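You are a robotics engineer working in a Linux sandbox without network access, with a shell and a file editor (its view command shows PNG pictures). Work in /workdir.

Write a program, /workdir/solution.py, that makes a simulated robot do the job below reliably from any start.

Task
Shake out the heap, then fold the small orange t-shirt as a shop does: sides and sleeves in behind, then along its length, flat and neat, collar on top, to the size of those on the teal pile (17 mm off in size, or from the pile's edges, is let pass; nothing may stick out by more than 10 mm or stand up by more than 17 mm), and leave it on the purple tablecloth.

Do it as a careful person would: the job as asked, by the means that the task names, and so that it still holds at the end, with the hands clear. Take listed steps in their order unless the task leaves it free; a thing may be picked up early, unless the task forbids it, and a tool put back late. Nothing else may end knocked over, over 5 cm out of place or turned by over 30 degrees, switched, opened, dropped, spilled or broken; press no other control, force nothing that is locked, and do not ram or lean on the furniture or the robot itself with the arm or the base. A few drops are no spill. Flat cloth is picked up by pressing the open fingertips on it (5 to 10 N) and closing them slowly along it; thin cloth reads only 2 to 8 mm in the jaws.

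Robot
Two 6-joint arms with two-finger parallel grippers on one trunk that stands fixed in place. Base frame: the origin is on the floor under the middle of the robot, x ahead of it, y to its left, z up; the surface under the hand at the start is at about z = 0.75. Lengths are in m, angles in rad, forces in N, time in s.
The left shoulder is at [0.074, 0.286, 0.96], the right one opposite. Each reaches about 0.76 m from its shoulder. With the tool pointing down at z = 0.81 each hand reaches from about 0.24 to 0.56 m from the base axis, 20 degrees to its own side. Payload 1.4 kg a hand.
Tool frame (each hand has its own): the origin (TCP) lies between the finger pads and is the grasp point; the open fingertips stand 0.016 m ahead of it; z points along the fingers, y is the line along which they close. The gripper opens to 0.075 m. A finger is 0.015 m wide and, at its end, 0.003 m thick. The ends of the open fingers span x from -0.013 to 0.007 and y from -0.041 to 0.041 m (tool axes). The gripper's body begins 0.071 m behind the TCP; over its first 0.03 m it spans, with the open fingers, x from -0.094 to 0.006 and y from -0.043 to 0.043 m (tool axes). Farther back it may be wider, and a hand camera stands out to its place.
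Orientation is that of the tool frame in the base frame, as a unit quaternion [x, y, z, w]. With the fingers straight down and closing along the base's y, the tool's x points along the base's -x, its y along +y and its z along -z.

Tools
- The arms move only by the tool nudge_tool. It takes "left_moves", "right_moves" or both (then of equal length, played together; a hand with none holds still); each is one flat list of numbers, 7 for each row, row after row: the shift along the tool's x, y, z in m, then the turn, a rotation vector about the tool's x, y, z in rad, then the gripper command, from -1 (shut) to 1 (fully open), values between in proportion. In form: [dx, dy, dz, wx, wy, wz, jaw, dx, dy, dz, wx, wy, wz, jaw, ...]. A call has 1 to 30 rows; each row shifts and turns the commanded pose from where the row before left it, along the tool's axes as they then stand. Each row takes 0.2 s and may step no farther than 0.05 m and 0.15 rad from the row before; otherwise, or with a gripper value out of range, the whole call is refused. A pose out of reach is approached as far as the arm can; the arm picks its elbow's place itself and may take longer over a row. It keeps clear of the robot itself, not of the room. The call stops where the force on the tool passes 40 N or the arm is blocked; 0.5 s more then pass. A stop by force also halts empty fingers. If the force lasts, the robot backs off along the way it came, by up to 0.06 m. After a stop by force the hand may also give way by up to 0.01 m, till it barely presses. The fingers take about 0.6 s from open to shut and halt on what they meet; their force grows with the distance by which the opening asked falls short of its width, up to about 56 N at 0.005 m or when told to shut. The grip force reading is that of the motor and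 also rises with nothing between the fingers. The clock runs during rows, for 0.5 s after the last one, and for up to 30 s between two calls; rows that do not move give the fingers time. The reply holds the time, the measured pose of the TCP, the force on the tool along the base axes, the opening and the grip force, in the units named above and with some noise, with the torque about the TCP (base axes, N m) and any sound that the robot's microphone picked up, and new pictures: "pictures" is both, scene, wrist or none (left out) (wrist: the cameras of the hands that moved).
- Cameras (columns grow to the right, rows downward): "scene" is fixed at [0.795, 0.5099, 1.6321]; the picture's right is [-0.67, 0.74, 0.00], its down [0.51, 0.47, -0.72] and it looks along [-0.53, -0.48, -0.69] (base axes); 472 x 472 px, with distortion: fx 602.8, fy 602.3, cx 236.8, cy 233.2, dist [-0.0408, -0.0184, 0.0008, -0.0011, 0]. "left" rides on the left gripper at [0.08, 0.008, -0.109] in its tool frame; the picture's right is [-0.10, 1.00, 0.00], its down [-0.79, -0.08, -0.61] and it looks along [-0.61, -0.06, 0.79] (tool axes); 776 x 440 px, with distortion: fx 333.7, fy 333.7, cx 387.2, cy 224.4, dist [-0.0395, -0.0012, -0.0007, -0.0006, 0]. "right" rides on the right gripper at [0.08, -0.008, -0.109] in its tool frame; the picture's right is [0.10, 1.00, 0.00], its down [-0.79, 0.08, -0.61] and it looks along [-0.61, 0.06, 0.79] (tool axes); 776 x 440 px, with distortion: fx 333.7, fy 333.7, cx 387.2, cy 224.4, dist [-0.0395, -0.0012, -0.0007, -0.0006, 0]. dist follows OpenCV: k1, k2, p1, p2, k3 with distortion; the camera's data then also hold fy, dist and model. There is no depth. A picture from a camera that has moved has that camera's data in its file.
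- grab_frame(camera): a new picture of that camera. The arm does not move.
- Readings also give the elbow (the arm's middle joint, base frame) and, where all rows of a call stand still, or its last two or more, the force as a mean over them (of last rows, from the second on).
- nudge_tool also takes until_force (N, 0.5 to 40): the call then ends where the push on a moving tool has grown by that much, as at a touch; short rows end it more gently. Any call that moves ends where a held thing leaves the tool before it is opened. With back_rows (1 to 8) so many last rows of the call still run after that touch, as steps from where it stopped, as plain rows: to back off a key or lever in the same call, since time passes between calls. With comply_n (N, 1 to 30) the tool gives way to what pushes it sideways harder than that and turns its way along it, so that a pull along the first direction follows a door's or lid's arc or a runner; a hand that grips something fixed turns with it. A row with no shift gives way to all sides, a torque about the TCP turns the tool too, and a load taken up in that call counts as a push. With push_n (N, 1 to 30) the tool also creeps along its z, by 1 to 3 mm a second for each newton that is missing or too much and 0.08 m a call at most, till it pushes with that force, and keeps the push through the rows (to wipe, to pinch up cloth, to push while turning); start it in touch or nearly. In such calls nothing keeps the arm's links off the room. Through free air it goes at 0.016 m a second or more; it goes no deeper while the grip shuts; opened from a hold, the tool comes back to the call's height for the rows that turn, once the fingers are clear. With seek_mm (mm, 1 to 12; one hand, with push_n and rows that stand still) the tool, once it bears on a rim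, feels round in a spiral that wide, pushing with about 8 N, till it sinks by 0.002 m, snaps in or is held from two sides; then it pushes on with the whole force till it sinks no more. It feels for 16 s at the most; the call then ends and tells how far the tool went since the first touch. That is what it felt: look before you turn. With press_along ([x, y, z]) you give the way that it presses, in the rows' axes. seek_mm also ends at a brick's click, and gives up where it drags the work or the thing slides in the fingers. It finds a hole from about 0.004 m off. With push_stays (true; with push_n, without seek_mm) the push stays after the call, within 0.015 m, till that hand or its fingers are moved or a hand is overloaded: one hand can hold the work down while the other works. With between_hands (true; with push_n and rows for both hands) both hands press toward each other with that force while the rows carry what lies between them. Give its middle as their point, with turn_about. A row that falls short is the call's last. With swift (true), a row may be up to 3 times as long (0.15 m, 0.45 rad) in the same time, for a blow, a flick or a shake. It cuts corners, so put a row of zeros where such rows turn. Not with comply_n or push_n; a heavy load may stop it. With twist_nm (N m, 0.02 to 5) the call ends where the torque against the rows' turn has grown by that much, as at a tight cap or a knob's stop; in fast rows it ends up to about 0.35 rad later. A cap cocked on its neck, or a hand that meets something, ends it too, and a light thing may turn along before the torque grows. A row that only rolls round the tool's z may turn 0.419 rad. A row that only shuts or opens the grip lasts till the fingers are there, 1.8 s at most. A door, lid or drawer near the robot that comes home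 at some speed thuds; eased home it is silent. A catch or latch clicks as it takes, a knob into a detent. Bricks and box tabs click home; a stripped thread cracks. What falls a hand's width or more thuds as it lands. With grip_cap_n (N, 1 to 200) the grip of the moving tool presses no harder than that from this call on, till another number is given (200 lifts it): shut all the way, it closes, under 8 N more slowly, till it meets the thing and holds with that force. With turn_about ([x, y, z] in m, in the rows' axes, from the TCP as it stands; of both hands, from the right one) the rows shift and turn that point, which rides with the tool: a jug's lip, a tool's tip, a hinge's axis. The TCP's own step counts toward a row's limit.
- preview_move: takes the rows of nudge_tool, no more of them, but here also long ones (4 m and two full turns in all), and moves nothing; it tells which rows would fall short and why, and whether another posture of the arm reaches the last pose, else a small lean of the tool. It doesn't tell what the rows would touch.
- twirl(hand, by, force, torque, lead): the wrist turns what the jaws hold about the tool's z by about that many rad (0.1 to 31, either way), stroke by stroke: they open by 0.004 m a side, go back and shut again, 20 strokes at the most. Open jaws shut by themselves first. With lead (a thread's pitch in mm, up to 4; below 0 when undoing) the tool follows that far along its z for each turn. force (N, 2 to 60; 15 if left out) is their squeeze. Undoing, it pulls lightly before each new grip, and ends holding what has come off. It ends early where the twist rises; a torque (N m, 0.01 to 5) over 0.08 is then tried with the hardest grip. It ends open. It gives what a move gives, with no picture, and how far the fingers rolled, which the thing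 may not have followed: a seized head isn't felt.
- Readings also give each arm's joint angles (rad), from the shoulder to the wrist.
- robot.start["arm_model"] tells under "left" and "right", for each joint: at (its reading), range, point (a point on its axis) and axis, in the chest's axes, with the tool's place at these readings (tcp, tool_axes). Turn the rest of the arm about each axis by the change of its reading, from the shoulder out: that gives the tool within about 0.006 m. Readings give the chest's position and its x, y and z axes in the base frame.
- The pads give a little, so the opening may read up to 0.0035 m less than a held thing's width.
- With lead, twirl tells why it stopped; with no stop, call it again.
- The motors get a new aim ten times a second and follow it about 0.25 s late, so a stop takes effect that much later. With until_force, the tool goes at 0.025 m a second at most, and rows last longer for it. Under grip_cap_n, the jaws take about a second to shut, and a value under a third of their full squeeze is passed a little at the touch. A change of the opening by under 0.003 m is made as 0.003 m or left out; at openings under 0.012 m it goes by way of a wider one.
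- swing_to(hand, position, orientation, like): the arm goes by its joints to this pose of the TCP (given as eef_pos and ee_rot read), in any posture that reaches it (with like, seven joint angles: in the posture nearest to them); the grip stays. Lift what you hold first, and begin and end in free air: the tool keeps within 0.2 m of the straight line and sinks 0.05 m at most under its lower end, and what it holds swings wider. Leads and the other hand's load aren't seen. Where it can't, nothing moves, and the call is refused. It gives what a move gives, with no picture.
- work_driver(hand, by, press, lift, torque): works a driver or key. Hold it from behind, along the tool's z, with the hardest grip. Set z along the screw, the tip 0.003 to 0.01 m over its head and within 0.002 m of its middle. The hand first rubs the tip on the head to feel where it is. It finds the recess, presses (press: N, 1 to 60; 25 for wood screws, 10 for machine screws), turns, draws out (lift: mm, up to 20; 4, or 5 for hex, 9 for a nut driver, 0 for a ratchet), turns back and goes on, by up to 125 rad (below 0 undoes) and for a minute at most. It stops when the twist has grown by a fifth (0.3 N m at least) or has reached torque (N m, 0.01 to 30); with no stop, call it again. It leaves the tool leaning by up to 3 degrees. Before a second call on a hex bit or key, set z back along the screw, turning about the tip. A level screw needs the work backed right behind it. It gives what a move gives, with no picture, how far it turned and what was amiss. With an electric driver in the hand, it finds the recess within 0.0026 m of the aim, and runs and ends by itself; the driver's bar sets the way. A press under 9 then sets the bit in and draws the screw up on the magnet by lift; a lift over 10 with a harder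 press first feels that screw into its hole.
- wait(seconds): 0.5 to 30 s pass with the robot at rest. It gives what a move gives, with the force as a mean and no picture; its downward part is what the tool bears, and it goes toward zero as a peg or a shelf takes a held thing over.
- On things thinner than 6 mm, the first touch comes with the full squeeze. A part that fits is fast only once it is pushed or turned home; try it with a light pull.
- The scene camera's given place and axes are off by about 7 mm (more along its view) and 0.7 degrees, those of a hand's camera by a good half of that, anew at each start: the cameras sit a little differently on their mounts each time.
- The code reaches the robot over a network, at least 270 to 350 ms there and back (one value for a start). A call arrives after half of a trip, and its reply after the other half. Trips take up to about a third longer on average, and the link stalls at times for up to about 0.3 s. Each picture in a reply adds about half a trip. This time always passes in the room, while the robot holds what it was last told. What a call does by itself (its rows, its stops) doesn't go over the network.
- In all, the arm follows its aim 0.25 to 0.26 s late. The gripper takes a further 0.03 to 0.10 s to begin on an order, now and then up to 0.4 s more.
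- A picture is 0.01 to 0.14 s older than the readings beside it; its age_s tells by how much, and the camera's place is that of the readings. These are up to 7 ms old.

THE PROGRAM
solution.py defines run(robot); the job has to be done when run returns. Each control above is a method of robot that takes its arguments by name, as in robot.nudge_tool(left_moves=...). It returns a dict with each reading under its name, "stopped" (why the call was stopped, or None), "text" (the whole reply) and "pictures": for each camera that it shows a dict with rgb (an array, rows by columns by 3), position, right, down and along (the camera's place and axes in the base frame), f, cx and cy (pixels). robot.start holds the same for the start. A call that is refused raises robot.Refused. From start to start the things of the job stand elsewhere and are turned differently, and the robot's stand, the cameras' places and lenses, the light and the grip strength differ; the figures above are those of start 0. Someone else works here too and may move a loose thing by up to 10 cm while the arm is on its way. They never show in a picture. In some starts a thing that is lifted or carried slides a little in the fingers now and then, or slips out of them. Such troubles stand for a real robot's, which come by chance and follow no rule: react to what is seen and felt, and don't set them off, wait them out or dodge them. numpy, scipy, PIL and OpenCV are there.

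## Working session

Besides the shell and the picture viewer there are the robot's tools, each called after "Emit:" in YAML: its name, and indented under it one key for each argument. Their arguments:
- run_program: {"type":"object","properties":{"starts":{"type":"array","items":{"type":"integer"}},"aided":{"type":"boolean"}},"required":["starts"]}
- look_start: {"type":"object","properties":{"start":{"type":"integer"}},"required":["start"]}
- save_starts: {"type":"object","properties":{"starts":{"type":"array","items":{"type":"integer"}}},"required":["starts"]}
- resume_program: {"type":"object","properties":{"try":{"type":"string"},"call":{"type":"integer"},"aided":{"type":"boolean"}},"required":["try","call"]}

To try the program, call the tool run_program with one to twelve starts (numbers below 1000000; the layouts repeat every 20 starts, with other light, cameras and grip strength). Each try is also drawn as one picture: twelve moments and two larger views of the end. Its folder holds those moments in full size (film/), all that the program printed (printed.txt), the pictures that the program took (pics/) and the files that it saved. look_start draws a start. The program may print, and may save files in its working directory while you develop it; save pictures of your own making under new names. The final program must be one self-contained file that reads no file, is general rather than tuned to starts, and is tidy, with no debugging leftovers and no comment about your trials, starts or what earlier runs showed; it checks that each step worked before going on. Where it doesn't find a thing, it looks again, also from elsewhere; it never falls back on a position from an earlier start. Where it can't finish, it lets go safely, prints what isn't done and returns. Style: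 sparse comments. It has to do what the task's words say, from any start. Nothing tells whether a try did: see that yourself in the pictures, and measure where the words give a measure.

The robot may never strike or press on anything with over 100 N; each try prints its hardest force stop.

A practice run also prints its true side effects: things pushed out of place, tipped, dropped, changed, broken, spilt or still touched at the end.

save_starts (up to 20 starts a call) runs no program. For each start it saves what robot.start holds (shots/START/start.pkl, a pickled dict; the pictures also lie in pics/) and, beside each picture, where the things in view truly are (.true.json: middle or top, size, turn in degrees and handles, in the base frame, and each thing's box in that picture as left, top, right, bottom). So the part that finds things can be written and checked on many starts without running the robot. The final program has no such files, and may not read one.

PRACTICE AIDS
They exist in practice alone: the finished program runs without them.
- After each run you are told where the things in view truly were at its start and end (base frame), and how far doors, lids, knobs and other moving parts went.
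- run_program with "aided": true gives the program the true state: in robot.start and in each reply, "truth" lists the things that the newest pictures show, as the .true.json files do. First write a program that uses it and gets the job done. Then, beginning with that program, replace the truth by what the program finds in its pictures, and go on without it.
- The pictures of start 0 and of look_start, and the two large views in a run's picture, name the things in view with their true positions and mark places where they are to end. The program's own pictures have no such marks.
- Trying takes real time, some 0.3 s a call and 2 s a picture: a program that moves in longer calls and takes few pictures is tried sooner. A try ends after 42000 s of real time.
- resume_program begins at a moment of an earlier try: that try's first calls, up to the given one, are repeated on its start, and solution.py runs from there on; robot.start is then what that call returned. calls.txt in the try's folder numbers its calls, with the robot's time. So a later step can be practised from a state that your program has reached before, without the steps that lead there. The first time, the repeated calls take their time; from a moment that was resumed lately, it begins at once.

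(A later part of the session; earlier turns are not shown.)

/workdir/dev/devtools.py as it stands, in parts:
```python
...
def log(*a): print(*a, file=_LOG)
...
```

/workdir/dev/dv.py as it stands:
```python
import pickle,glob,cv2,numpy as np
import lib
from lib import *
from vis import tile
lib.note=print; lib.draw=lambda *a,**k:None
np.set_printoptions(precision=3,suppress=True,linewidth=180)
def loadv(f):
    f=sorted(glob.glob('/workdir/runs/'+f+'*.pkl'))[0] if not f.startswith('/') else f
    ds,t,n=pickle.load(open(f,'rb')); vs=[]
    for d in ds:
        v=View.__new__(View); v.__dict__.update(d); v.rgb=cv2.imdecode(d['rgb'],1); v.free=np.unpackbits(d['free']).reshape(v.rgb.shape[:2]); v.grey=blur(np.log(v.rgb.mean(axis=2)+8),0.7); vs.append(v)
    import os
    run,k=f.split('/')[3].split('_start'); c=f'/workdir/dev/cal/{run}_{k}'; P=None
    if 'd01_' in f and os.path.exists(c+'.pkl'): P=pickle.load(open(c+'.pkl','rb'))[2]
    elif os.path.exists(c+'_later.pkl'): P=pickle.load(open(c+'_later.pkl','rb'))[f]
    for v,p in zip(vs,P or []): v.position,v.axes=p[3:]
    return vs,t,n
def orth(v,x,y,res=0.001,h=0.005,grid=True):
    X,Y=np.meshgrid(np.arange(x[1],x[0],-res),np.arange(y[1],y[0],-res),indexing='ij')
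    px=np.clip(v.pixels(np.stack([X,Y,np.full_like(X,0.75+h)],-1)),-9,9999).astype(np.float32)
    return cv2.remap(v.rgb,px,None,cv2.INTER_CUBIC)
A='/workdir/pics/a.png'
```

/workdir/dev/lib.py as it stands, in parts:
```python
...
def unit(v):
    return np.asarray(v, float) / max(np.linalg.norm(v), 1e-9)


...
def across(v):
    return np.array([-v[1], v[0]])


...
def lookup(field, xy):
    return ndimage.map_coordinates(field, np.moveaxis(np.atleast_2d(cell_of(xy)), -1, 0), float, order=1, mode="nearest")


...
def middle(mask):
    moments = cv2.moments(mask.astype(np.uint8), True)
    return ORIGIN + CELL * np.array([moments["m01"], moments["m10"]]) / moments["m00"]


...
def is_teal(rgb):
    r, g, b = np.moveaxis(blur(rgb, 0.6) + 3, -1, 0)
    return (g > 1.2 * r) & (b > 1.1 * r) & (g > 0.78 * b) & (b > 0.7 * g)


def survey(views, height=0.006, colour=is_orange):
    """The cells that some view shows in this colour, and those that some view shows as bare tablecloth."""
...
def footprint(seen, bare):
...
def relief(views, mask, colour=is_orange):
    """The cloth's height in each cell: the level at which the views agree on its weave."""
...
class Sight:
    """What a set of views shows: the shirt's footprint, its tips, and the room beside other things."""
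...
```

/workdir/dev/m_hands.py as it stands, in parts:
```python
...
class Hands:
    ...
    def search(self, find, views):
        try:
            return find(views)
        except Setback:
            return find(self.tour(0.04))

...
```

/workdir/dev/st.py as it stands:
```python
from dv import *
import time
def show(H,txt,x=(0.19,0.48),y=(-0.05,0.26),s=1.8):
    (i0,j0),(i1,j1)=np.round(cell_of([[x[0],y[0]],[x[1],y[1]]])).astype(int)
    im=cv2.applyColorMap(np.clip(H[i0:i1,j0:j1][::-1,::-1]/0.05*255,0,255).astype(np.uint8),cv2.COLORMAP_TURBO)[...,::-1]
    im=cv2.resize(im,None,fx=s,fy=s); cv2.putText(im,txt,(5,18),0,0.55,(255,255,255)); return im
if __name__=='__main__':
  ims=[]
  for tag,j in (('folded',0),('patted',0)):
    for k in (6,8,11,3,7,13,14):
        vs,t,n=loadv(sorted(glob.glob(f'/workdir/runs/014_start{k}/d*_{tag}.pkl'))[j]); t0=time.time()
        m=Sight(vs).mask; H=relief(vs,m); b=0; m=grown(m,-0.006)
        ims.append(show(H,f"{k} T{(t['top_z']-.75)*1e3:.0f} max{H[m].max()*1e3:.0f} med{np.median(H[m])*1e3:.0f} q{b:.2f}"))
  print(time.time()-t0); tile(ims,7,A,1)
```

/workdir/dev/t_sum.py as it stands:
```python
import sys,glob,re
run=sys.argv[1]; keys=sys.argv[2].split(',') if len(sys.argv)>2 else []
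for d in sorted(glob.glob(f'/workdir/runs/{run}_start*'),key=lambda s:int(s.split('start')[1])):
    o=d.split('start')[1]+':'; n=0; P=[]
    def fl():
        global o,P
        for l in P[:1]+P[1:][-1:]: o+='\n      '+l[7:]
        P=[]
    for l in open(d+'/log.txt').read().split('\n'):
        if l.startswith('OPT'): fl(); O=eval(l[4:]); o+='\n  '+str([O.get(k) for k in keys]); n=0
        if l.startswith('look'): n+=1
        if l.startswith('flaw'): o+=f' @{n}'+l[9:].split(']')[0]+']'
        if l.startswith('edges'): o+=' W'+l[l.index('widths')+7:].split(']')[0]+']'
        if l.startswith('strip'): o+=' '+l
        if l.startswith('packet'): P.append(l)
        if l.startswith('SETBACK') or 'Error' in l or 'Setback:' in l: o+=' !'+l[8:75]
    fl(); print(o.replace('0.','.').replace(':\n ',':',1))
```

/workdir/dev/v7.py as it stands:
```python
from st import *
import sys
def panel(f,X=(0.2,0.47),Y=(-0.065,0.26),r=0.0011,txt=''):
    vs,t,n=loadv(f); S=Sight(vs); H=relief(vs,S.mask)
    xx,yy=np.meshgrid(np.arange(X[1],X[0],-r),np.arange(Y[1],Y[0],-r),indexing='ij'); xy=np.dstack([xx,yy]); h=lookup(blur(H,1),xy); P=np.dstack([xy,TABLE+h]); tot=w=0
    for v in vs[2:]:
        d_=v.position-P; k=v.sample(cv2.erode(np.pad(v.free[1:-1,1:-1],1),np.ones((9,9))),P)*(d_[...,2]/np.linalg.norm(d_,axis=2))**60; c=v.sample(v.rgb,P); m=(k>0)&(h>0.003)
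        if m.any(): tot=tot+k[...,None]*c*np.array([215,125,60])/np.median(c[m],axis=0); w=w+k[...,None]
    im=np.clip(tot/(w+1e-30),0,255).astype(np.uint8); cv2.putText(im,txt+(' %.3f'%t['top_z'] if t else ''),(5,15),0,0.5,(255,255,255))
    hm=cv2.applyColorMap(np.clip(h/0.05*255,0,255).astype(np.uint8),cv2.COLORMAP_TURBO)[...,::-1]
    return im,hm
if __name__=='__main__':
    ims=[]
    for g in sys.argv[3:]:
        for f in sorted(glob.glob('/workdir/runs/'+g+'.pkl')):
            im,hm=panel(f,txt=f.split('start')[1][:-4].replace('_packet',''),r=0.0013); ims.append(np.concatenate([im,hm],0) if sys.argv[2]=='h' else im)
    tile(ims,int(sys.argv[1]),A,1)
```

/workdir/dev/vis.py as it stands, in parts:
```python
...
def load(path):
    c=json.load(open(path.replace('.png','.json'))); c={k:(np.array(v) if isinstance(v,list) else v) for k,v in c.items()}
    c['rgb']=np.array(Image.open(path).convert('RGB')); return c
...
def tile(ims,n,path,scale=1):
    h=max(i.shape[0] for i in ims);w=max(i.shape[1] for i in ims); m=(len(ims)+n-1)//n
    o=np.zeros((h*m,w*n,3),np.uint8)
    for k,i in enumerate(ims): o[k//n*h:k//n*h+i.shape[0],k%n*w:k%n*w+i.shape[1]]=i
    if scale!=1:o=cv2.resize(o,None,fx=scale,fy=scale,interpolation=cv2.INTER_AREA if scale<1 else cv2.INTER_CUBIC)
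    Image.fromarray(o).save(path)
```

Emit:
run_program:
  starts: [22,25,27,28,29,30,31,33,20,21,32,35]
  aided: true

```text
start 22: the program ran to its end; ended at 966 s after 373 calls; force stops 0; side effects: none; picture: runs/022_start22/film.png
truly, at the start (base frame, m): purple tablecloth top [0.48, -0.14, 0.75], turned -90.0 degrees; small orange t-shirt middle [0.365, 0.132, 0.784], its own corners (two of the hem, then the upper outer ends) [[0.435, 0.139, 0.752], [0.377, 0.129, 0.751], [0.331, 0.229, 0.751], [0.417, 0.056, 0.751]], the middle of its top edge [0.277, 0.154, 0.752], 20% lying open; folded teal t-shirt middle [0.711, 0.134, 0.781], turned -94.0 degrees; folded teal t-shirt middle [0.709, 0.122, 0.76], turned -96.0 degrees
truly, at the end (base frame, m): purple tablecloth top [0.48, -0.14, 0.75], turned -90.0 degrees; small orange t-shirt middle [0.339, 0.072, 0.761], its own corners (two of the hem, then the upper outer ends) [[0.294, 0.145, 0.755], [0.423, 0.138, 0.756], [0.317, 0.115, 0.755], [0.376, 0.124, 0.766]], the middle of its top edge [0.33, 0.193, 0.752], 31% lying open
truly, parts that move: perfume bottle trigger turns from 0 (shut) to 16 (open) degrees: -0 at the start, -0 to -0 on the way, -0 at the end
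The shirt is not done: its width is off

start 25: the program ran to its end; ended at 1075 s after 421 calls; force stops 0; side effects: none; picture: runs/022_start25/film.png
truly, at the start (base frame, m): purple tablecloth top [0.48, -0.14, 0.75], turned -90.0 degrees; small orange t-shirt middle [0.365, 0.132, 0.784], its own corners (two of the hem, then the upper outer ends) [[0.435, 0.139, 0.752], [0.377, 0.129, 0.751], [0.331, 0.229, 0.751], [0.417, 0.056, 0.751]], the middle of its top edge [0.277, 0.154, 0.752], 20% lying open; folded teal t-shirt middle [0.661, 0.133, 0.781], turned -110.0 degrees; folded teal t-shirt middle [0.656, 0.129, 0.76], turned -113.0 degrees
truly, at the end (base frame, m): purple tablecloth top [0.48, -0.14, 0.75], turned -90.0 degrees; small orange t-shirt middle [0.382, -0.207, 0.756], its own corners (two of the hem, then the upper outer ends) [[0.258, -0.009, 0.756], [0.474, -0.001, 0.752], [0.617, -0.255, 0.757], [0.304, -0.33, 0.763]], the middle of its top edge [0.392, -0.389, 0.752], 80% lying open
truly, parts that move: perfume bottle trigger turns from 0 (shut) to 16 (open) degrees: -0 at the start, -0 to -0 on the way, -0 at the end
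The shirt is not done: it is not folded, because the shirt would not lie open

start 27: the program ran to its end; ended at 1074 s after 431 calls; force stops 0; side effects: none; picture: runs/022_start27/film.png
truly, at the start (base frame, m): purple tablecloth top [0.48, -0.14, 0.75], turned -90.0 degrees; small orange t-shirt middle [0.365, 0.132, 0.784], its own corners (two of the hem, then the upper outer ends) [[0.435, 0.139, 0.752], [0.377, 0.129, 0.751], [0.331, 0.229, 0.751], [0.417, 0.056, 0.751]], the middle of its top edge [0.277, 0.154, 0.752], 20% lying open; folded teal t-shirt middle [0.683, 0.124, 0.781], turned -74.0 degrees; folded teal t-shirt middle [0.685, 0.122, 0.76], turned -77.0 degrees
truly, at the end (base frame, m): purple tablecloth top [0.48, -0.14, 0.75], turned -90.0 degrees; small orange t-shirt middle [0.388, -0.085, 0.756], its own corners (two of the hem, then the upper outer ends) [[0.311, 0.151, 0.755], [0.493, 0.104, 0.752], [0.588, -0.175, 0.756], [0.388, -0.181, 0.777]], the middle of its top edge [0.349, -0.279, 0.752], 76% lying open
truly, parts that move: perfume bottle trigger turns from 0 (shut) to 16 (open) degrees: -0 at the start, -0 to -0 on the way, -0 at the end
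The shirt is not done: it is not folded, because the shirt would not lie open

start 28: the program ran to its end; ended at 1218 s after 455 calls; force stops 0; side effects: none; picture: runs/022_start28/film.png
truly, at the start (base frame, m): purple tablecloth top [0.48, -0.14, 0.75], turned -90.0 degrees; small orange t-shirt middle [0.375, 0.148, 0.784], its own corners (two of the hem, then the upper outer ends) [[0.305, 0.14, 0.752], [0.363, 0.151, 0.751], [0.409, 0.051, 0.751], [0.323, 0.224, 0.751]], the middle of its top edge [0.463, 0.126, 0.752], 19% lying open
truly, at the end (base frame, m): purple tablecloth top [0.48, -0.14, 0.75], turned -90.0 degrees; small orange t-shirt middle [0.308, 0.09, 0.762], its own corners (two of the hem, then the upper outer ends) [[0.263, 0.153, 0.758], [0.346, 0.149, 0.76], [0.26, 0.125, 0.759], [0.345, 0.135, 0.766]], the middle of its top edge [0.318, 0.214, 0.752], 29% lying open
truly, parts that move: perfume bottle trigger turns from 0 (shut) to 16 (open) degrees: -0 at the start, -0 to -0 on the way, -0 at the end
The shirt is folded.

start 29: the program ran to its end; ended at 1130 s after 437 calls; force stops 0; side effects: none; picture: runs/022_start29/film.png
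truly, at the start (base frame, m): purple tablecloth top [0.48, -0.14, 0.75], turned -90.0 degrees; small orange t-shirt middle [0.365, 0.132, 0.784], its own corners (two of the hem, then the upper outer ends) [[0.435, 0.139, 0.752], [0.377, 0.129, 0.751], [0.331, 0.229, 0.751], [0.417, 0.056, 0.751]], the middle of its top edge [0.277, 0.154, 0.752], 20% lying open; folded teal t-shirt middle [0.658, 0.125, 0.781], turned -64.0 degrees; folded teal t-shirt middle [0.661, 0.115, 0.76], turned -66.0 degrees
truly, at the end (base frame, m): purple tablecloth top [0.48, -0.14, 0.75], turned -90.0 degrees; small orange t-shirt middle [0.335, 0.069, 0.761], its own corners (two of the hem, then the upper outer ends) [[0.268, 0.142, 0.754], [0.406, 0.131, 0.76], [0.323, 0.096, 0.755], [0.367, 0.123, 0.767]], the middle of its top edge [0.33, 0.196, 0.752], 32% lying open
truly, parts that move: perfume bottle trigger turns from 0 (shut) to 16 (open) degrees: -0 at the start, -0 to -0 on the way, -0 at the end
The shirt is not done: its width is off; its length is off

start 30: the program ran to its end; ended at 496 s after 191 calls; force stops 0; side effects: none; picture: runs/022_start30/film.png
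truly, at the start (base frame, m): purple tablecloth top [0.48, -0.14, 0.75], turned -90.0 degrees; small orange t-shirt middle [0.375, 0.148, 0.784], its own corners (two of the hem, then the upper outer ends) [[0.305, 0.14, 0.752], [0.363, 0.151, 0.751], [0.409, 0.051, 0.751], [0.323, 0.224, 0.751]], the middle of its top edge [0.463, 0.126, 0.752], 19% lying open; folded teal t-shirt middle [0.661, 0.094, 0.781], turned -106.0 degrees; folded teal t-shirt middle [0.657, 0.086, 0.76], turned -109.0 degrees
truly, at the end (base frame, m): purple tablecloth top [0.48, -0.14, 0.75], turned -90.0 degrees; small orange t-shirt middle [0.328, 0.067, 0.762], its own corners (two of the hem, then the upper outer ends) [[0.296, 0.146, 0.756], [0.363, 0.143, 0.762], [0.321, 0.042, 0.756], [0.357, 0.121, 0.769]], the middle of its top edge [0.353, 0.183, 0.752], 29% lying open
truly, parts that move: perfume bottle trigger turns from 0 (shut) to 16 (open) degrees: -0 at the start, -0 to -0 on the way, -0 at the end
The shirt is folded.

start 31: the program ran to its end; ended at 785 s after 303 calls; force stops 0; side effects: none; picture: runs/022_start31/film.png
truly, at the start (base frame, m): purple tablecloth top [0.48, -0.14, 0.75], turned -90.0 degrees; small orange t-shirt middle [0.375, 0.148, 0.784], its own corners (two of the hem, then the upper outer ends) [[0.305, 0.14, 0.752], [0.363, 0.151, 0.751], [0.409, 0.051, 0.751], [0.323, 0.224, 0.751]], the middle of its top edge [0.463, 0.126, 0.752], 19% lying open
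truly, at the end (base frame, m): purple tablecloth top [0.48, -0.14, 0.75], turned -90.0 degrees; small orange t-shirt middle [0.342, 0.078, 0.762], its own corners (two of the hem, then the upper outer ends) [[0.282, 0.153, 0.757], [0.415, 0.161, 0.755], [0.32, 0.088, 0.755], [0.37, 0.124, 0.764]], the middle of its top edge [0.337, 0.193, 0.752], 30% lying open
truly, parts that move: perfume bottle trigger turns from 0 (shut) to 16 (open) degrees: -0 at the start, -0 to -0 on the way, -0 at the end
The shirt is not done: its width is off; an edge sticks out

start 33: the program ran to its end; ended at 577 s after 233 calls; force stops 0; side effects: none; picture: runs/022_start33/film.png
truly, at the start (base frame, m): purple tablecloth top [0.48, -0.14, 0.75], turned -90.0 degrees; small orange t-shirt middle [0.365, 0.132, 0.784], its own corners (two of the hem, then the upper outer ends) [[0.435, 0.139, 0.752], [0.377, 0.129, 0.751], [0.331, 0.229, 0.751], [0.417, 0.056, 0.751]], the middle of its top edge [0.277, 0.154, 0.752], 20% lying open
truly, at the end (base frame, m): purple tablecloth top [0.48, -0.14, 0.75], turned -90.0 degrees; small orange t-shirt middle [0.332, 0.078, 0.762], its own corners (two of the hem, then the upper outer ends) [[0.291, 0.153, 0.756], [0.354, 0.158, 0.762], [0.32, 0.048, 0.758], [0.368, 0.131, 0.768]], the middle of its top edge [0.346, 0.197, 0.752], 29% lying open
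truly, parts that move: perfume bottle trigger turns from 0 (shut) to 16 (open) degrees: -0 at the start, -0 to -0 on the way, -0 at the end
The shirt is folded.

start 20: the program ran to its end; ended at 1023 s after 424 calls; force stops 0; side effects: none; picture: runs/022_start20/film.png
truly, at the start (base frame, m): purple tablecloth top [0.48, -0.14, 0.75], turned -90.0 degrees; small orange t-shirt middle [0.365, 0.132, 0.784], its own corners (two of the hem, then the upper outer ends) [[0.435, 0.139, 0.752], [0.377, 0.129, 0.751], [0.331, 0.229, 0.751], [0.417, 0.056, 0.751]], the middle of its top edge [0.277, 0.154, 0.752], 20% lying open
truly, at the end (base frame, m): purple tablecloth top [0.48, -0.14, 0.75], turned -90.0 degrees; small orange t-shirt middle [0.335, 0.091, 0.761], its own corners (two of the hem, then the upper outer ends) [[0.308, 0.151, 0.757], [0.348, 0.149, 0.758], [0.284, 0.155, 0.761], [0.376, 0.145, 0.766]], the middle of its top edge [0.336, 0.217, 0.752], 30% lying open
truly, parts that move: perfume bottle trigger turns from 0 (shut) to 16 (open) degrees: -0 at the start, -0 to -0 on the way, -0 at the end
The shirt is not done: its length is off

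start 21: the program ran to its end; ended at 1101 s after 432 calls; force stops 0; side effects: none; picture: runs/022_start21/film.png
truly, at the start (base frame, m): purple tablecloth top [0.48, -0.14, 0.75], turned -90.0 degrees; small orange t-shirt middle [0.365, 0.132, 0.784], its own corners (two of the hem, then the upper outer ends) [[0.435, 0.139, 0.752], [0.377, 0.129, 0.751], [0.331, 0.229, 0.751], [0.417, 0.056, 0.751]], the middle of its top edge [0.277, 0.154, 0.752], 20% lying open; folded teal t-shirt middle [0.711, 0.139, 0.781], turned -102.0 degrees; folded teal t-shirt middle [0.707, 0.128, 0.76], turned -104.0 degrees
truly, at the end (base frame, m): purple tablecloth top [0.48, -0.14, 0.75], turned -90.0 degrees; small orange t-shirt middle [0.381, -0.19, 0.756], its own corners (two of the hem, then the upper outer ends) [[0.47, 0.026, 0.752], [0.267, 0.021, 0.755], [0.312, -0.339, 0.756], [0.583, -0.233, 0.754]], the middle of its top edge [0.391, -0.376, 0.752], 79% lying open
truly, parts that move: perfume bottle trigger turns from 0 (shut) to 16 (open) degrees: -0 at the start, -0 to -0 on the way, -0 at the end
The shirt is not done: it is not folded, because the shirt would not lie open

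start 32: the program ran to its end; ended at 1088 s after 454 calls; force stops 0; side effects: none; picture: runs/022_start32/film.png
truly, at the start (base frame, m): purple tablecloth top [0.48, -0.14, 0.75], turned -90.0 degrees; small orange t-shirt middle [0.375, 0.148, 0.784], its own corners (two of the hem, then the upper outer ends) [[0.305, 0.14, 0.752], [0.363, 0.151, 0.751], [0.409, 0.051, 0.751], [0.323, 0.224, 0.751]], the middle of its top edge [0.463, 0.126, 0.752], 19% lying open; folded teal t-shirt middle [0.665, 0.121, 0.781], turned -70.0 degrees; folded teal t-shirt middle [0.667, 0.115, 0.76], turned -73.0 degrees
truly, at the end (base frame, m): purple tablecloth top [0.48, -0.14, 0.75], turned -90.0 degrees; small orange t-shirt middle [0.369, -0.206, 0.757], its own corners (two of the hem, then the upper outer ends) [[0.445, -0.003, 0.77], [0.214, -0.013, 0.762], [0.309, -0.328, 0.766], [0.608, -0.277, 0.755]], the middle of its top edge [0.378, -0.401, 0.752], 76% lying open
truly, parts that move: perfume bottle trigger turns from 0 (shut) to 16 (open) degrees: -0 at the start, -0 to -0 on the way, -0 at the end
The shirt is not done: it is not folded, because the shirt would not lie open

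start 35: the program ran to its end; ended at 1140 s after 450 calls; force stops 0; side effects: none; picture: runs/022_start35/film.png
truly, at the start (base frame, m): purple tablecloth top [0.48, -0.14, 0.75], turned -90.0 degrees; small orange t-shirt middle [0.365, 0.132, 0.784], its own corners (two of the hem, then the upper outer ends) [[0.435, 0.139, 0.752], [0.377, 0.129, 0.751], [0.331, 0.229, 0.751], [0.417, 0.056, 0.751]], the middle of its top edge [0.277, 0.154, 0.752], 20% lying open; folded teal t-shirt middle [0.686, 0.157, 0.781], turned -94.0 degrees; folded teal t-shirt middle [0.684, 0.144, 0.76], turned -97.0 degrees
truly, at the end (base frame, m): purple tablecloth top [0.48, -0.14, 0.75], turned -90.0 degrees; small orange t-shirt middle [0.336, -0.229, 0.763], its own corners (two of the hem, then the upper outer ends) [[0.487, -0.42, 0.752], [0.265, -0.357, 0.783], [0.229, -0.048, 0.76], [0.267, -0.364, 0.778]], the middle of its top edge [0.354, -0.144, 0.765], 42% lying open
truly, parts that move: perfume bottle trigger turns from 0 (shut) to 16 (open) degrees: -0 at the start, -0 to -0 on the way, -0 at the end
The shirt is not done: it is not folded, because the shirt would not lie open
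```

```bash
cd /workdir/dev; sed -i "s/        if l.startswith('strip'): o+=' '+l/        if l.startswith(('strip','stroke')): o+=' '+l\n        if l.startswith('faults'): fl(); o+=' F'+' '.join('%.1f'%float(x) for x in l[8:-1].split())/" t_sum.py; python3 t_sum.py 022 spare,inward
```

```text
20: [.03, .15] @5 .092 [.148 .16 ] strip .777 W[.182 .193]
      [.205 .246] out .005 lead .021 col .0022 fill .899 up .013 med .022 .785 .752
      [.209 .245] out .005 lead .018 col .0024 fill .906 up .006 med .020 .778 .752 F1.2 1.1 .6 .5 .8 .6
  [.024, .0] @8 .092 [.162 .165] strip .777 W[.174 .185]
      [.193 .252] out .007 lead .023 col .0019 fill .896 up .015 med .022 .788 .752
      [.193 .254] out .007 lead .022 col .0019 fill .902 up .010 med .020 .781 .752 F.1 1.9 .9 .8 .8 .5
21: [.03, .0] @5 .088 [.168 .155] strip .791 W[.176 .19 ] stroke
      [.189 .188] out .003 lead .009 col .0031 fill .926 up .045 med .034 .818 .784
      [.203 .244] out .007 lead .022 col .0011 fill .873 up .009 med .022 .781 .752 F.7 1.1 .8 .7 1.0 .3
  [.024, .15] @9 .096 [.138 .14 ] !outer the shirt would not lie open
22: [.03, .0] @5 .094 [.161 .158] strip .777 W[.177 .194]
      [.205 .253] out .004 lead .025 col .0013 fill .900 up .013 med .022 .785 .752
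      [.206 .256] out .005 lead .025 col .0012 fill .896 up .010 med .020 .781 .752 F.9 2.0 .6 .8 .8 .3
  [.024, .15] @4 .082 [.149 .162] strip .78 W[.183 .184]
      [.205 .245] out .006 lead .034 col .0016 fill .871 up .021 med .022 .792 .752
      [.209 .245] out .006 lead .027 col .0014 fill .889 up .010 med .020 .782 .752 F1.3 1.0 .7 .8 .9 .3
25: [.03, .0] @7 .089 [.155 .156] strip .783 W[.176 .196]
      [.207 .23 ] out .005 lead .042 col .0020 fill .867 up .017 med .026 .791 .752
      [.21  .234] out .003 lead .021 col .0022 fill .889 up .007 med .022 .78 .752 F1.3 .5 .4 .6 .9 .6
  [.024, .15] !outer the shirt would not lie open
27: [.024, .0] @7 .084 [.155 .16 ] strip .785 W[.175 .179]
      [.19  .239] out .004 lead .023 col .0030 fill .855 up .019 med .026 .794 .753
      [.193 .238] out .006 lead .024 col .0020 fill .870 up .007 med .022 .78 .752 F.3 .4 .7 .6 1.0 .5
  [.03, .0] !outer the shirt would not lie open
28: [.024, .15] @5 .088 [.162 .156] strip .795 W[.169 .178] stroke
      [.185 .187] out .006 lead .004 col .0036 fill .939 up .031 med .030 .819 .8
      [.193 .243] out .006 lead .032 col .0026 fill .869 up .009 med .022 .782 .752 F.2 .6 .7 .7 1.1 .6
  [.03, .15] @4 .100 [.137 .144] @6 .098 [.152 .154] strip .782 W[.17  .184]
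      [.191 .243] out .002 lead .022 col .0018 fill .926 up .019 med .026 .79 .752
      [.195 .247] out .003 lead .020 col .0017 fill .915 up .013 med .022 .784 .752 F.4 1.0 .3 1.0 .7 .4
29: [.03, .0] @10 .095 [.121 .153] @12 .090 [.135 .166] @14 .081 [.168 .157] strip .783 W[.176 .189]
      [.21  .248] out .011 lead .023 col .0025 fill .864 up .021 med .022 .795 .752
      [.209 .251] out .005 lead .028 col .0020 fill .883 up .010 med .020 .78 .752 F1.4 1.6 .6 .8 .9 .5
30: [.03, .0] @5 .093 [.157 .155] strip .784 W[.179 .181] stroke
      [.193 .191] out .005 lead .008 col .0032 fill .921 up .033 med .032 .806 .789
      [.197 .24 ] out .003 lead .020 col .0012 fill .888 up .009 med .022 .78 .752 F.4 .9 .4 .7 .9 .3
31: [.024, .15] @9 .091 [.159 .155] @11 .092 [.141 .15 ] strip .786 W[.176 .191]
      [.219 .233] out .017 lead .037 col .0013 fill .846 up .019 med .026 .788 .752
      [.222 .236] out .015 lead .030 col .0023 fill .857 up .009 med .022 .781 .752 F2.5 .3 1.9 .7 1.1 .6
32: [.024, .15] @5 .086 [.129 .152] @11 .096 [.144 .159] strip .782 W[.175 .18 ]
      [.187 .245] out .005 lead .036 col .0012 fill .876 up .019 med .026 .796 .752
      [.189 .245] out .003 lead .034 col .0014 fill .896 up .007 med .022 .782 .752 F.2 1.2 .3 .6 .8 .4
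  [.03, .15] !outer the shirt would not lie open
33: [.03, .0] @7 .087 [.173 .168] strip .799 W[.184 .173]
      [.19  .248] out .004 lead .025 col .0018 fill .884 up .017 med .026 .791 .752
      [.193 .245] out .004 lead .022 col .0021 fill .893 up .009 med .022 .781 .752 F.1 .8 .6 .7 .9 .5
35: [.024, .15] @5 .095 [.158 .154] strip .775 W[.179 .187] stroke
      [.197 .195] out .002 lead .010 col .0033 fill .917 up .033 med .028 .809 .779
      [.198 .25 ] out .003 lead .024 col .0025 fill .912 up .009 med .022 .781 .752 F.3 1.4 .4 .7 .7 .6
  [.03, .15] @4 .101 [.132 .137] !the shirt is no longer where it was seen !outer the shirt would not lie open
```

```bash
cd /workdir/dev; python3 v7.py 5 n '022_start*/d*_final'; grep -h '^pile' ../runs/022_start*/log.txt | awk '{printf "%.3f %.3f | ", $2,$3}'; echo; sed -i 's/\]\.\* (\\S+) (\\S+)\$/].* (\\S+) (\\S+)$/' t_len.py; python3 t_len.py 022 | sed 's/0\././g'
```

```text
0.186 0.228 | 0.187 0.226 | 0.186 0.229 | 0.186 0.224 | 0.181 0.228 | 0.182 0.231 | 0.184 0.228 | 0.183 0.226 | 0.183 0.228 | 0.183 0.227 | 0.184 0.231 | 0.186 0.229 | 
022_start20 .038 len .436 medlen .433 true .413 gripw .172 L .246 .245 nz .752 .752 neck travel .468 neck-hem .055
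022_start20 .038 len .438 medlen .436 true .419 gripw .166 L .252 .254 nz .752 .752 neck travel .483 neck-hem .067
022_start21 .038 len .439 medlen .434 true .416 gripw .167 L .188 .244 nz .784 .752 neck travel .473 neck-hem .053
022_start22 .038 len .431 medlen .428 true .416 gripw .170 L .253 .256 nz .752 .752 neck travel .488 neck-hem .073
022_start22 .038 len .440 medlen .438 true .414 gripw .160 L .245 .245 nz .752 .752 neck travel .465 neck-hem .052
022_start25 .038 len .434 medlen .432 true .411 gripw .172 L .23 .234 nz .752 .752 neck travel .441 neck-hem .030
022_start27 .038 len .432 medlen .424 true .412 gripw .154 L .239 .238 nz .753 .752 neck travel .439 neck-hem .026
022_start28 .038 len .438 medlen .436 true .416 gripw .154 L .187 .243 nz .8 .752 neck travel .458 neck-hem .041
022_start28 .038 len .433 medlen .429 true .414 gripw .160 L .243 .247 nz .752 .752 neck travel .474 neck-hem .062
022_start29 .038 len .435 medlen .426 true .412 gripw .164 L .248 .251 nz .752 .752 neck travel .471 neck-hem .060
022_start30 .038 len .434 medlen .432 true .418 gripw .158 L .191 .24 nz .789 .752 neck travel .457 neck-hem .038
022_start31 .038 len .429 medlen .427 true .415 gripw .167 L .233 .236 nz .752 .752 neck travel .451 neck-hem .036
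022_start32 .038 len .438 medlen .433 true .402 gripw .156 L .245 .245 nz .752 .752 neck travel .471 neck-hem .064
022_start33 .038 len .438 medlen .432 true .420 gripw .148 L .248 .245 nz .752 .752 neck travel .461 neck-hem .041
022_start35 .038 len .438 medlen .435 true .415 gripw .166 L .195 .25 nz .779 .752 neck travel .478 neck-hem .059
```

View /workdir/pics/a.png

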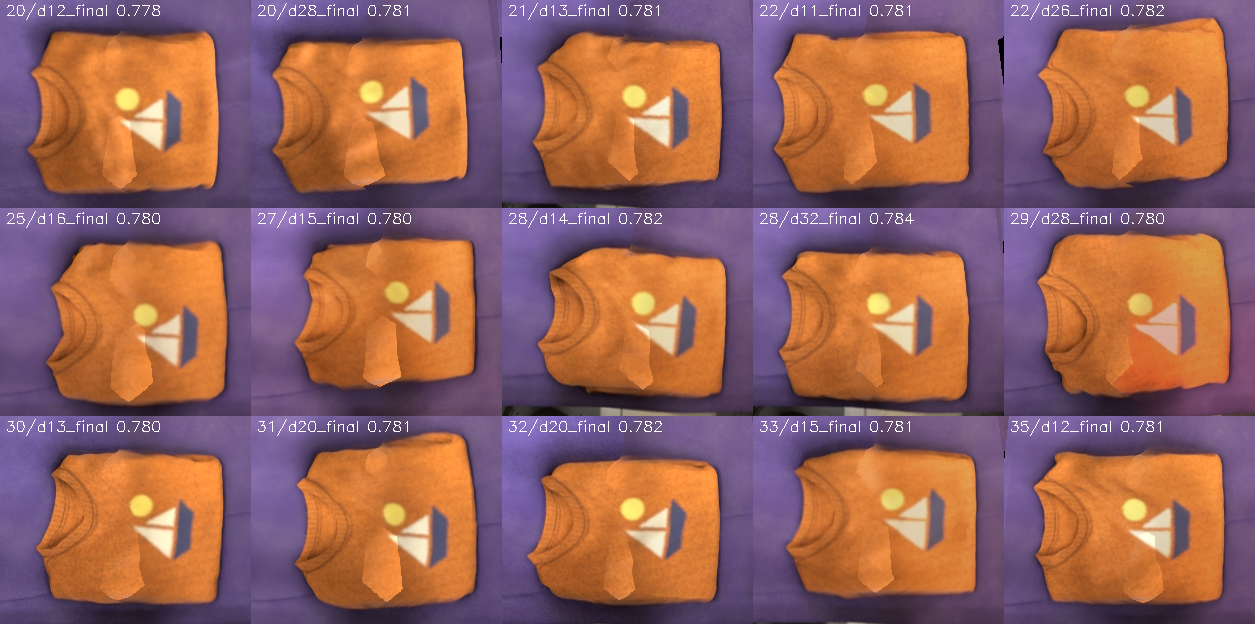

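```bash
cd /workdir/dev; cat > t_w.py <<'EOF'
from v7 import *
import re
ims=[]; R=[]
for d in sorted(glob.glob(f'/workdir/runs/{sys.argv[1]}_start*')):
    for part in open(d+'/log.txt').read().split('\nOPT ')[1:]:
        o=eval(part.split('\n')[0]); P=re.findall(r'^packet \[(\S+)\s+(\S+?)\s*\]',part,re.M); e=re.search(r'^edges (\[.*?\])',part,re.M)
        if not P: continue
        fn=re.findall(r'-> (d\d+_fold)',part)[0]; ln=re.findall(r'-> (d\d+_laid)',part)[-1]; pn=re.findall(r'-> (d\d+_packet)',part)[-1]
        vs,t,_=loadv(f'{d}/{fn}.pkl'); S=Sight(vs); t0=pickle.load(open(f'{d}/{ln}.pkl','rb'))[1]; t1=pickle.load(open(f'{d}/{pn}.pkl','rb'))[1]
        E=np.array(e[1][1:-1].split(),float).reshape(2,2,2); al=unit(E[0,1]-E[0,0]); v=(S.border-E[0,0])@al; u=(S.border-E[0,0])@across(al)
        w=[np.ptp(u[np.abs(v-s)<0.006]) for s in np.arange(0.02,0.39,0.06)]
        a,b,c=(np.array(x['own_corners']) for x in (t0,t,t1)); i=2+a[2:,0].argmax(); j=a[:2,0].argmax()
        fl=re.findall(r'flaw neck (\S+) \[(.*?)\]',part)[-1]; dr=float(re.findall(r'^droop (\S+)',part,re.M)[-1]); gw=re.findall(r'  widths (.*)',part)[0]
        R.append((float(P[-1][0]),d.split('start')[1],f"sp{o['spare']*1e3:.0f} neck{fl[0]} [{fl[1]}] dr{dr*1e3:.0f} w{np.round(np.array(w)*1e3).astype(int)} hemx {(a[j,0]-t0['neck'][0])*1e3:.0f}>{(b[j,0]-t['neck'][0])*1e3:.0f}>{(c[j,0]-t['neck'][0])*1e3:.0f} cuff {np.round((a[i]-t0['neck'])[:2]*1e3)}>{np.round((b[i]-t['neck'])[:2]*1e3)} {gw}",f'{d}/{fn}.pkl'))
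for W,k,s,f in sorted(R):
    print(k,W,s)
    if len(sys.argv)>2: ims.append(panel(f,X=(0.21,0.46),Y=(-0.31,0.19),r=0.0013,txt=f'{k} W{W}')[0])
if ims: tile(ims,4,A,1)
EOF
python3 t_w.py 022 p | sed 's/0\././g'
```

```text
32 .189 sp24 neck.096 [.144 .159] dr107 w[168 176 180 180 178 178 176] hemx 138>14>20 cuff [243.  94.]>[-63.  87.] [.0022, .0019]
20 .193 sp24 neck.092 [.162 .165] dr103 w[172 178 182 182 182 182 184] hemx 154>-1>-4 cuff [244.  86.]>[-58.  76.] [.0027, .0023]
27 .193 sp24 neck.084 [.155 .16 ] dr100 w[180 180 176 176 178 180 180] hemx 139>24>24 cuff [242.  9.]>[-46.  83.] [.0024, .0021]
28 .193 sp24 neck.088 [.162 .156] dr107 w[166 172 172 174 178 176 168] hemx 129>-3>-3 cuff [238. 101.]>[-6.  73.] [.0027, .0022]
33 .193 sp30 neck.087 [.173 .168] dr106 w[180 182 180 178 176 176 178] hemx 147>9>9 cuff [243.  87.]>[-54.  69.] [.0023, .0022]
28 .195 sp30 neck.098 [.152 .154] dr112 w[168 174 172 178 182 182 182] hemx 114>5>6 cuff [236. 112.]>[-65.  85.] [.0022, .0023]
30 .197 sp30 neck.093 [.157 .155] dr110 w[176 180 182 182 180 180 178] hemx 145>28>26 cuff [235. 101.]>[-53.  8.] [.0022, .0025]
35 .198 sp24 neck.095 [.158 .154] dr116 w[180 180 186 184 186 186 186] hemx 149>34>28 cuff [233. 103.]>[-51.  86.] [.0024, .002]
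21 .203 sp30 neck.088 [.168 .155] dr116 w[178 180 180 184 184 192 188] hemx 125>2>5 cuff [233. 11.]>[-47.  78.] [.0022, .002]
22 .206 sp30 neck.094 [.161 .158] dr113 w[178 182 184 188 186 192 196] hemx 135>30>34 cuff [24.  99.]>[-42.  78.] [.0022, .0019]
20 .209 sp30 neck.092 [.148 .16 ] dr112 w[174 188 188 188 188 192 190] hemx 122>44>49 cuff [236. 104.]>[-36.  86.] [.0023, .0019]
22 .209 sp24 neck.082 [.149 .162] dr101 w[188 188 182 178 180 188 192] hemx 120>74>88 cuff [239.  91.]>[-21.  85.] [.0025, .0024]
29 .209 sp30 neck.081 [.168 .157] dr116 w[184 180 180 178 184 192 196] hemx 126>63>72 cuff [238.  97.]>[-25.  87.] [.0024, .0021]
25 .21 sp30 neck.089 [.155 .156] dr112 w[166 180 186 190 192 191 193] hemx 115>36>45 cuff [23. 102.]>[-26.  88.] [.0022, .0019]
31 .222 sp24 neck.092 [.141 .15 ] dr112 w[182 180 178 184 186 190 188] hemx 89>46>54 cuff [224. 119.]>[-35. 101.] [.002, .0023]
```

View /workdir/pics/a.png

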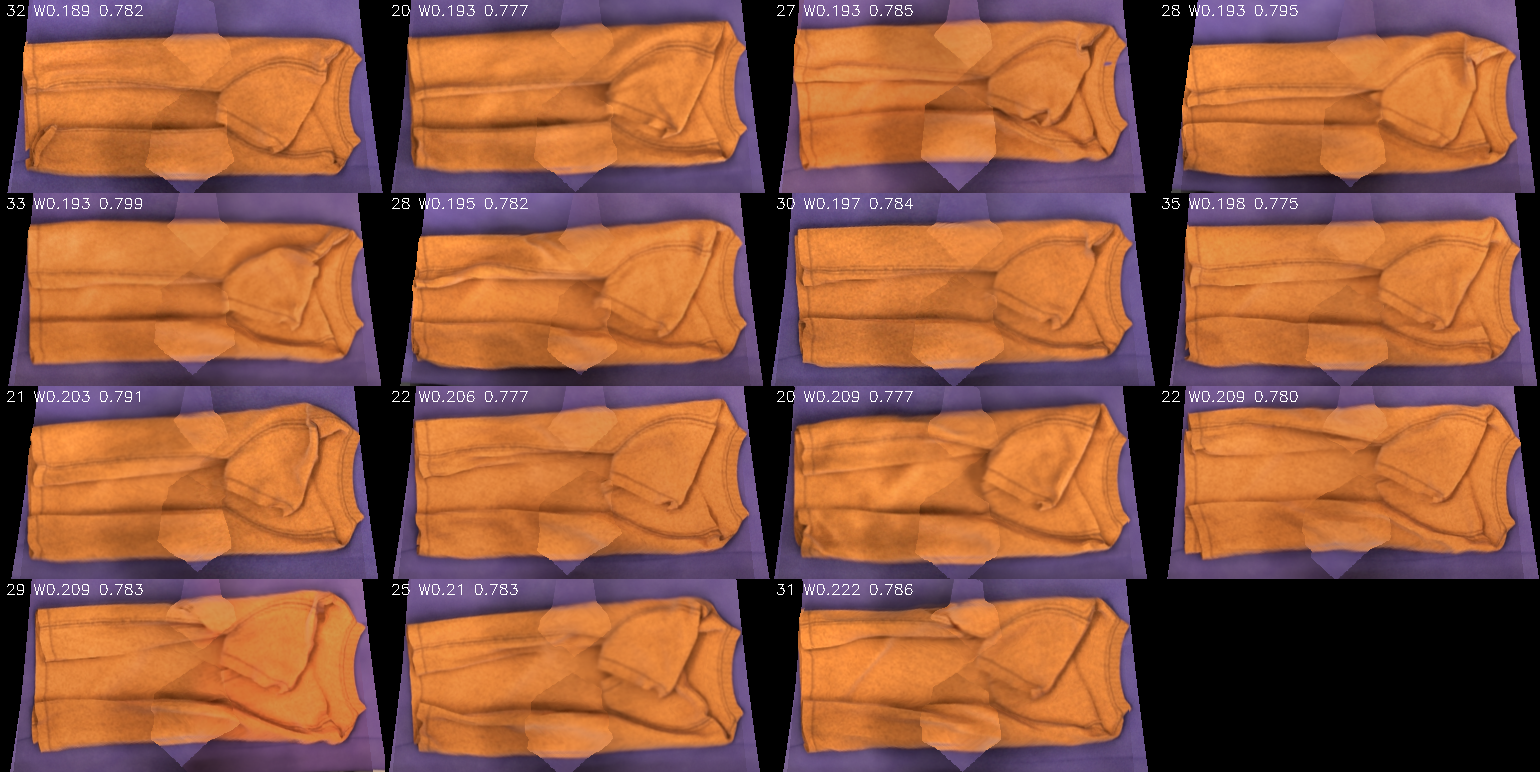

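```bash
cd /workdir/dev; cat > t_seq.py <<'EOF'
import sys,glob,re
for d in sorted(glob.glob(f'/workdir/runs/{sys.argv[1]}_start*'),key=lambda s:int(s.split('start')[1])):
    o=d.split('start')[1]+':'
    for l in open(d+'/log.txt').read().split('\n'):
        w=l.split()
        if l.startswith('OPT'): o+='\n   '
        if l.startswith('look'): o+=f" {float(w[1])*100:.0f}{'P' if w[5]=='True' else 'b'}{float(w[8])*100:.0f}"
        if l.startswith('lengthwise'): o+='F' if abs(float(l.split('[')[1].split()[0]))<0.13 else 'T'
        if '_tail' in l: o+='S'
        if l.startswith('span'): o+='D'
        if l.startswith('flaw'): o+='?'
        if l.startswith('SETBACK'): o+='!'
    print(o.replace(':\n  ',':',1))
EOF
python3 t_seq.py 022; cat v3.py
```

```text
20:  37b19SD 96P71T 93b85T 96P95F 97b78?
    60P33SD 44b20SD 53b30SD 90b72T 96P84T 96b91T 95P91F 96b81?
21:  38b19SD 93P70T 94b86T 96P96F 96b79?
    59P31SD 68b39SD 85b56SD 55b31SD 92b68T 92P81T 93b89T 96P88F 96b74?T!
22:  38b19SD 94P71T 94b86T 96P95F 98b79?
    58P33SD 93b63T 96P93F 94b76?
25:  35b17SD 84P66SD 92b62T 92P84T 96b93T 96P93F 97b77?
    61P31SD 55b28SD 66P38SD 69b41SD 88P68T!
27:  40b19SD 95b74D 92b60T 84b71SD 91b56T 96P91F 96b78?
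    53P28SD 72b43SD 94P78D 94b63T 82P69SD 85b51T 96b92T 96P92F!
28:  39b19SD 95P66T 94b87T 96P96F 96b78?
    58P29SD 95b76T 97P95F 96b78?T 96P94F 97b79?
29:  38b18SD 96b72D 92b61T 81b66SD 88b57SD 95P66T 87b75SD 90b58T 95P91F 96b76?T 97P92F 96b77?T 96P88F 95b76?
30:  39b19SD 92P66T 92b84T 97P94F 97b78?
31:  39b19SD 94b74D 93b60T 83b70SD 88b52T 94P83T 96b91T 97P92F 98b77?T 95P88F 97b75?
32:  39b19SD 94P68T 94b86T 96P96F 95b74?T 96P92F 89b76SD 93P65T 91b79T 96P95F 96b79?
    59P29SD 92b60SD 95b69SD 93P73D 89b62T!
33:  38b19SD 95b74D 90b58T 82b66SD 90b55T 94P90F 96b81?
35:  37b18SD 93P71T 88b73T 96P98F 97b80?
    58P32SD 91b62T 95P88F 96b76?T 93P88F 90b74T 84P75SD 95b68T 83P65SD 87b52! 82b52SD!
from dv import *
import sys,re
ims=[]
for k in sys.argv[2].split(','):
    d=f'/workdir/runs/{sys.argv[1]}_start{k}'; fs=sorted(glob.glob(d+f'/d*_look.pkl')); txt=open(d+'/log.txt').read()
    for f in fs[-int(sys.argv[3]):]:
        vs,t,n=loadv(f); im=orth(vs[0],(0.18,0.64),(-0.4,0.27),0.0016,0.006).copy(); px=lambda p:(int((0.27-p[1])/0.0016),int((0.64-p[0])/0.0016))
        im2=orth(vs[1],(0.18,0.64),(-0.4,0.27),0.0016,0.006); im[:,:190]=im2[:,:190]
        part=txt.split('-> '+f.split('/')[-1][:-4])[1].split('->')[0]
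        for m in re.findall(r'hover \w+ \[([^\]]*)\] \[([^\]]*)\]',part): cv2.circle(im,px(np.array(m[0].split(),float)+np.array(m[1].split(),float)),4,(0,255,0),1)
        for c,p in zip('ABST',t['own_corners']): cv2.circle(im,px(p),2,(0,0,0),-1)
        cv2.putText(im,f"{k} {f.split('/')[-1][:3]} {t['top_z']:.3f}",(5,15),0,0.5,(255,255,255)); ims.append(im)
tile(ims,int(sys.argv[3]),A,1)
```

```bash
cd /workdir/dev; sed 's/fs\[-int(sys.argv\[3\]):\]/fs[1:1+int(sys.argv[3])]/' v3.py > v8.py; python3 v8.py 022 27,31,33 3; grep -E '^(look|lengthwise|span)|hover' ../runs/022_start31/log.txt | sed -n 5,14p | cut -c1-130
```

```text
look 0.944 creased True print False open 0.71 0.74 [ 0.163 -0.216  1.651  1.59  -0.107]
  hover left [ 0.555 -0.041] [0. 0.] 0.94 yaw 0 out 50 lean 38
  hover right [ 0.297 -0.42 ] [0.    0.004] 0.93 yaw -57 out -57 lean 0
span 0.478
look 0.931 creased True print False open 0.58 0.6 [ 0.075 -0.37   2.437  0.804 -0.187]
  hover left [0.235 0.029] [-0.002  0.   ] 0.98 yaw -79 out 101 lean 0
  hover right [ 0.493 -0.158] [ 0.    -0.002] 0.99 yaw -37 out -37 lean 0
lengthwise [ 0.165 -0.052  0.155 -0.42 ] 0.342 0.323
look 0.832 creased True print False open 0.68 0.7 [ 0.492 -0.369  3.527  3.626  0.177]
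  hover right [ 0.251 -0.349] [ 0.    -0.002] 0.96 yaw 48 out -132 lean -10
```

View /workdir/pics/a.png

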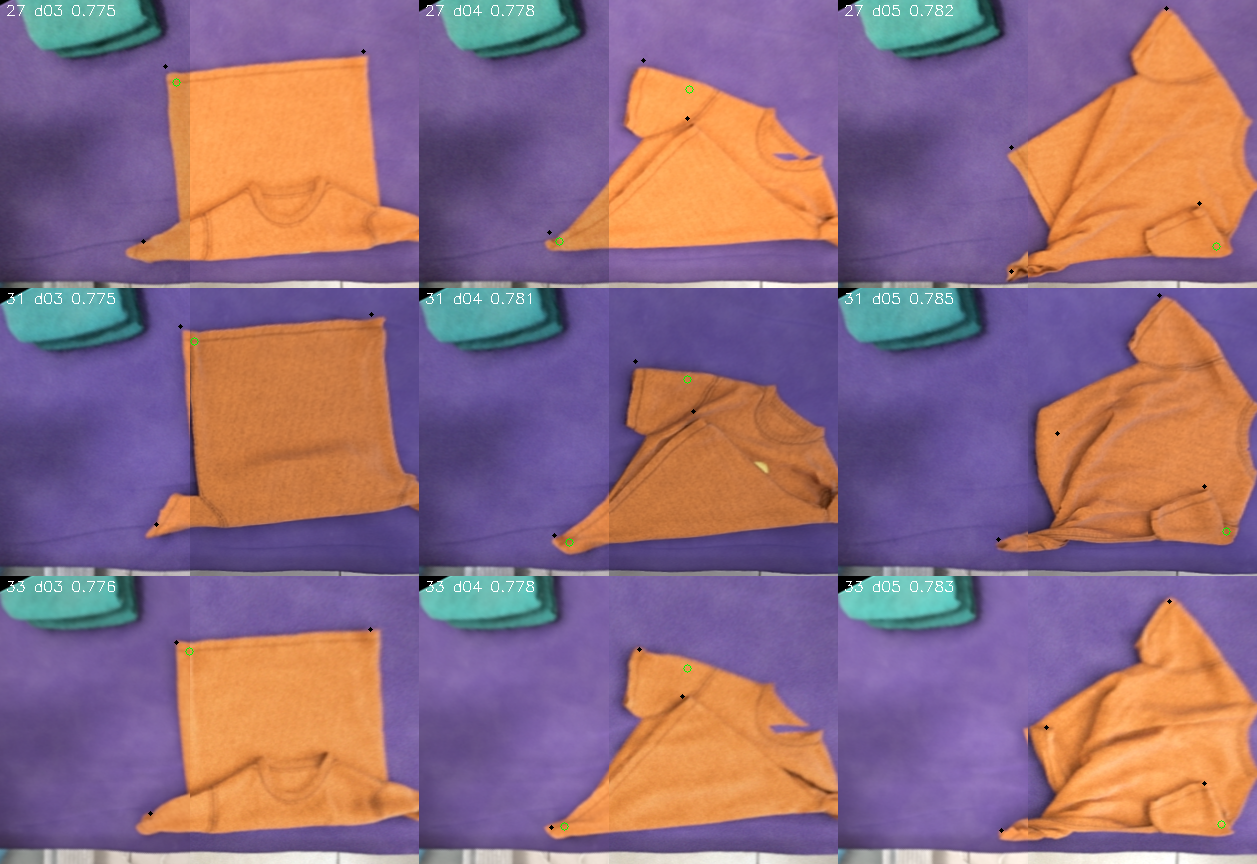

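```bash
cd /workdir/dev; cat > /tmp/t.py <<'EOF'
from dv import *
ims=[]
for k in (25,29,30):
    vs,t,n=loadv(f'/workdir/runs/022_start{k}/d01_look.pkl')
    m=footprint(*survey(vs,0.02,is_teal)); H=relief(vs,m,is_teal); c=middle(m)
    v=max(vs,key=lambda v:(is_teal(v.rgb)*v.free).sum()); x=(c[0]-.17,c[0]+.17); y=(c[1]-.17,c[1]+.17)
    ims.append(orth(v,x,y,0.001,0.035))
    X,Y=np.meshgrid(np.arange(x[1],x[0],-.001),np.arange(y[1],y[0],-.001),indexing='ij')
    ims.append(cv2.applyColorMap(np.clip(lookup(H,np.dstack([X,Y]))/0.05*255,0,255).astype(np.uint8),cv2.COLORMAP_TURBO)[...,::-1])
    f=sorted(glob.glob(f'/workdir/runs/022_start{k}/pics/*scene.png'))
    s=cv2.imread(f[0] if f else f'/workdir/shots/{k%20}/pics/000_scene.png')[...,::-1]; l,_=ndimage.label(is_teal(s)); yy,xx=np.argwhere(l==1+np.bincount(l.ravel())[1:].argmax()).mean(0).astype(int)
    s=np.pad(s,((85,85),(85,85),(0,0))); ims.append(cv2.resize(s[yy:yy+170,xx:xx+170],None,fx=2,fy=2,interpolation=cv2.INTER_CUBIC))
tile(ims,3,A,1)
EOF
PYTHONPATH=. python3 /tmp/t.py; python3 - <<'EOF'
import json,pickle,glob
for t in json.load(open('/workdir/shots/5/pics/000_scene.true.json')) if isinstance(json.load(open('/workdir/shots/5/pics/000_scene.true.json')),list) else json.load(open('/workdir/shots/5/pics/000_scene.true.json')).get('things',[]):
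    if 'shirt' in t['name']: print(t)
print(pickle.load(open(glob.glob('/workdir/runs/022_start30/d*_final.pkl')[0],'rb'))[1])
EOF
```

```text
{'name': 'small orange t-shirt', 'centre': [0.365, 0.132, 0.784], 'corners': [[0.468, 0.112, 0.762], [0.327, 0.242, 0.758], [0.272, 0.195, 0.779], [0.343, 0.043, 0.757]], 'top_z': 0.868, 'own_corners': [[0.435, 0.139, 0.752], [0.377, 0.129, 0.751], [0.331, 0.229, 0.751], [0.417, 0.056, 0.751]], 'lies_open': 0.2, 'neck': [0.277, 0.154, 0.752], 'box': [299, 210, 379, 302]}
{'name': 'folded teal t-shirt', 'centre': [0.661, 0.133, 0.781], 'size': [0.189, 0.229, 0.021], 'yaw': -110.0, 'tilt': 0, 'foot_top_z': [0.771, 0.792], 'box': [387, 290, 478, 403]}
{'name': 'folded teal t-shirt', 'centre': [0.656, 0.129, 0.76], 'size': [0.189, 0.229, 0.021], 'yaw': -113.0, 'tilt': 0, 'foot_top_z': [0.748, 0.772], 'box': [382, 312, 478, 406]}
{'name': 'small orange t-shirt', 'centre': [0.328, 0.067, 0.762], 'corners': [[0.425, 0.167, 0.767], [0.239, 0.186, 0.759], [0.231, -0.024, 0.755], [0.408, -0.039, 0.762]], 'top_z': 0.78, 'own_corners': [[0.296, 0.146, 0.756], [0.363, 0.143, 0.762], [0.321, 0.042, 0.756], [0.357, 0.121, 0.769]], 'lies_open': 0.29, 'neck': [0.353, 0.183, 0.752]}Traceback (most recent call last):
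  File "/tmp/t.py", line 1, in <module>
    from dv import *
  File "/workdir/dev/dv.py", line 1, in <module>
    import pickle,glob,cv2,numpy as np
ModuleNotFoundError: No module named 'cv2'
```

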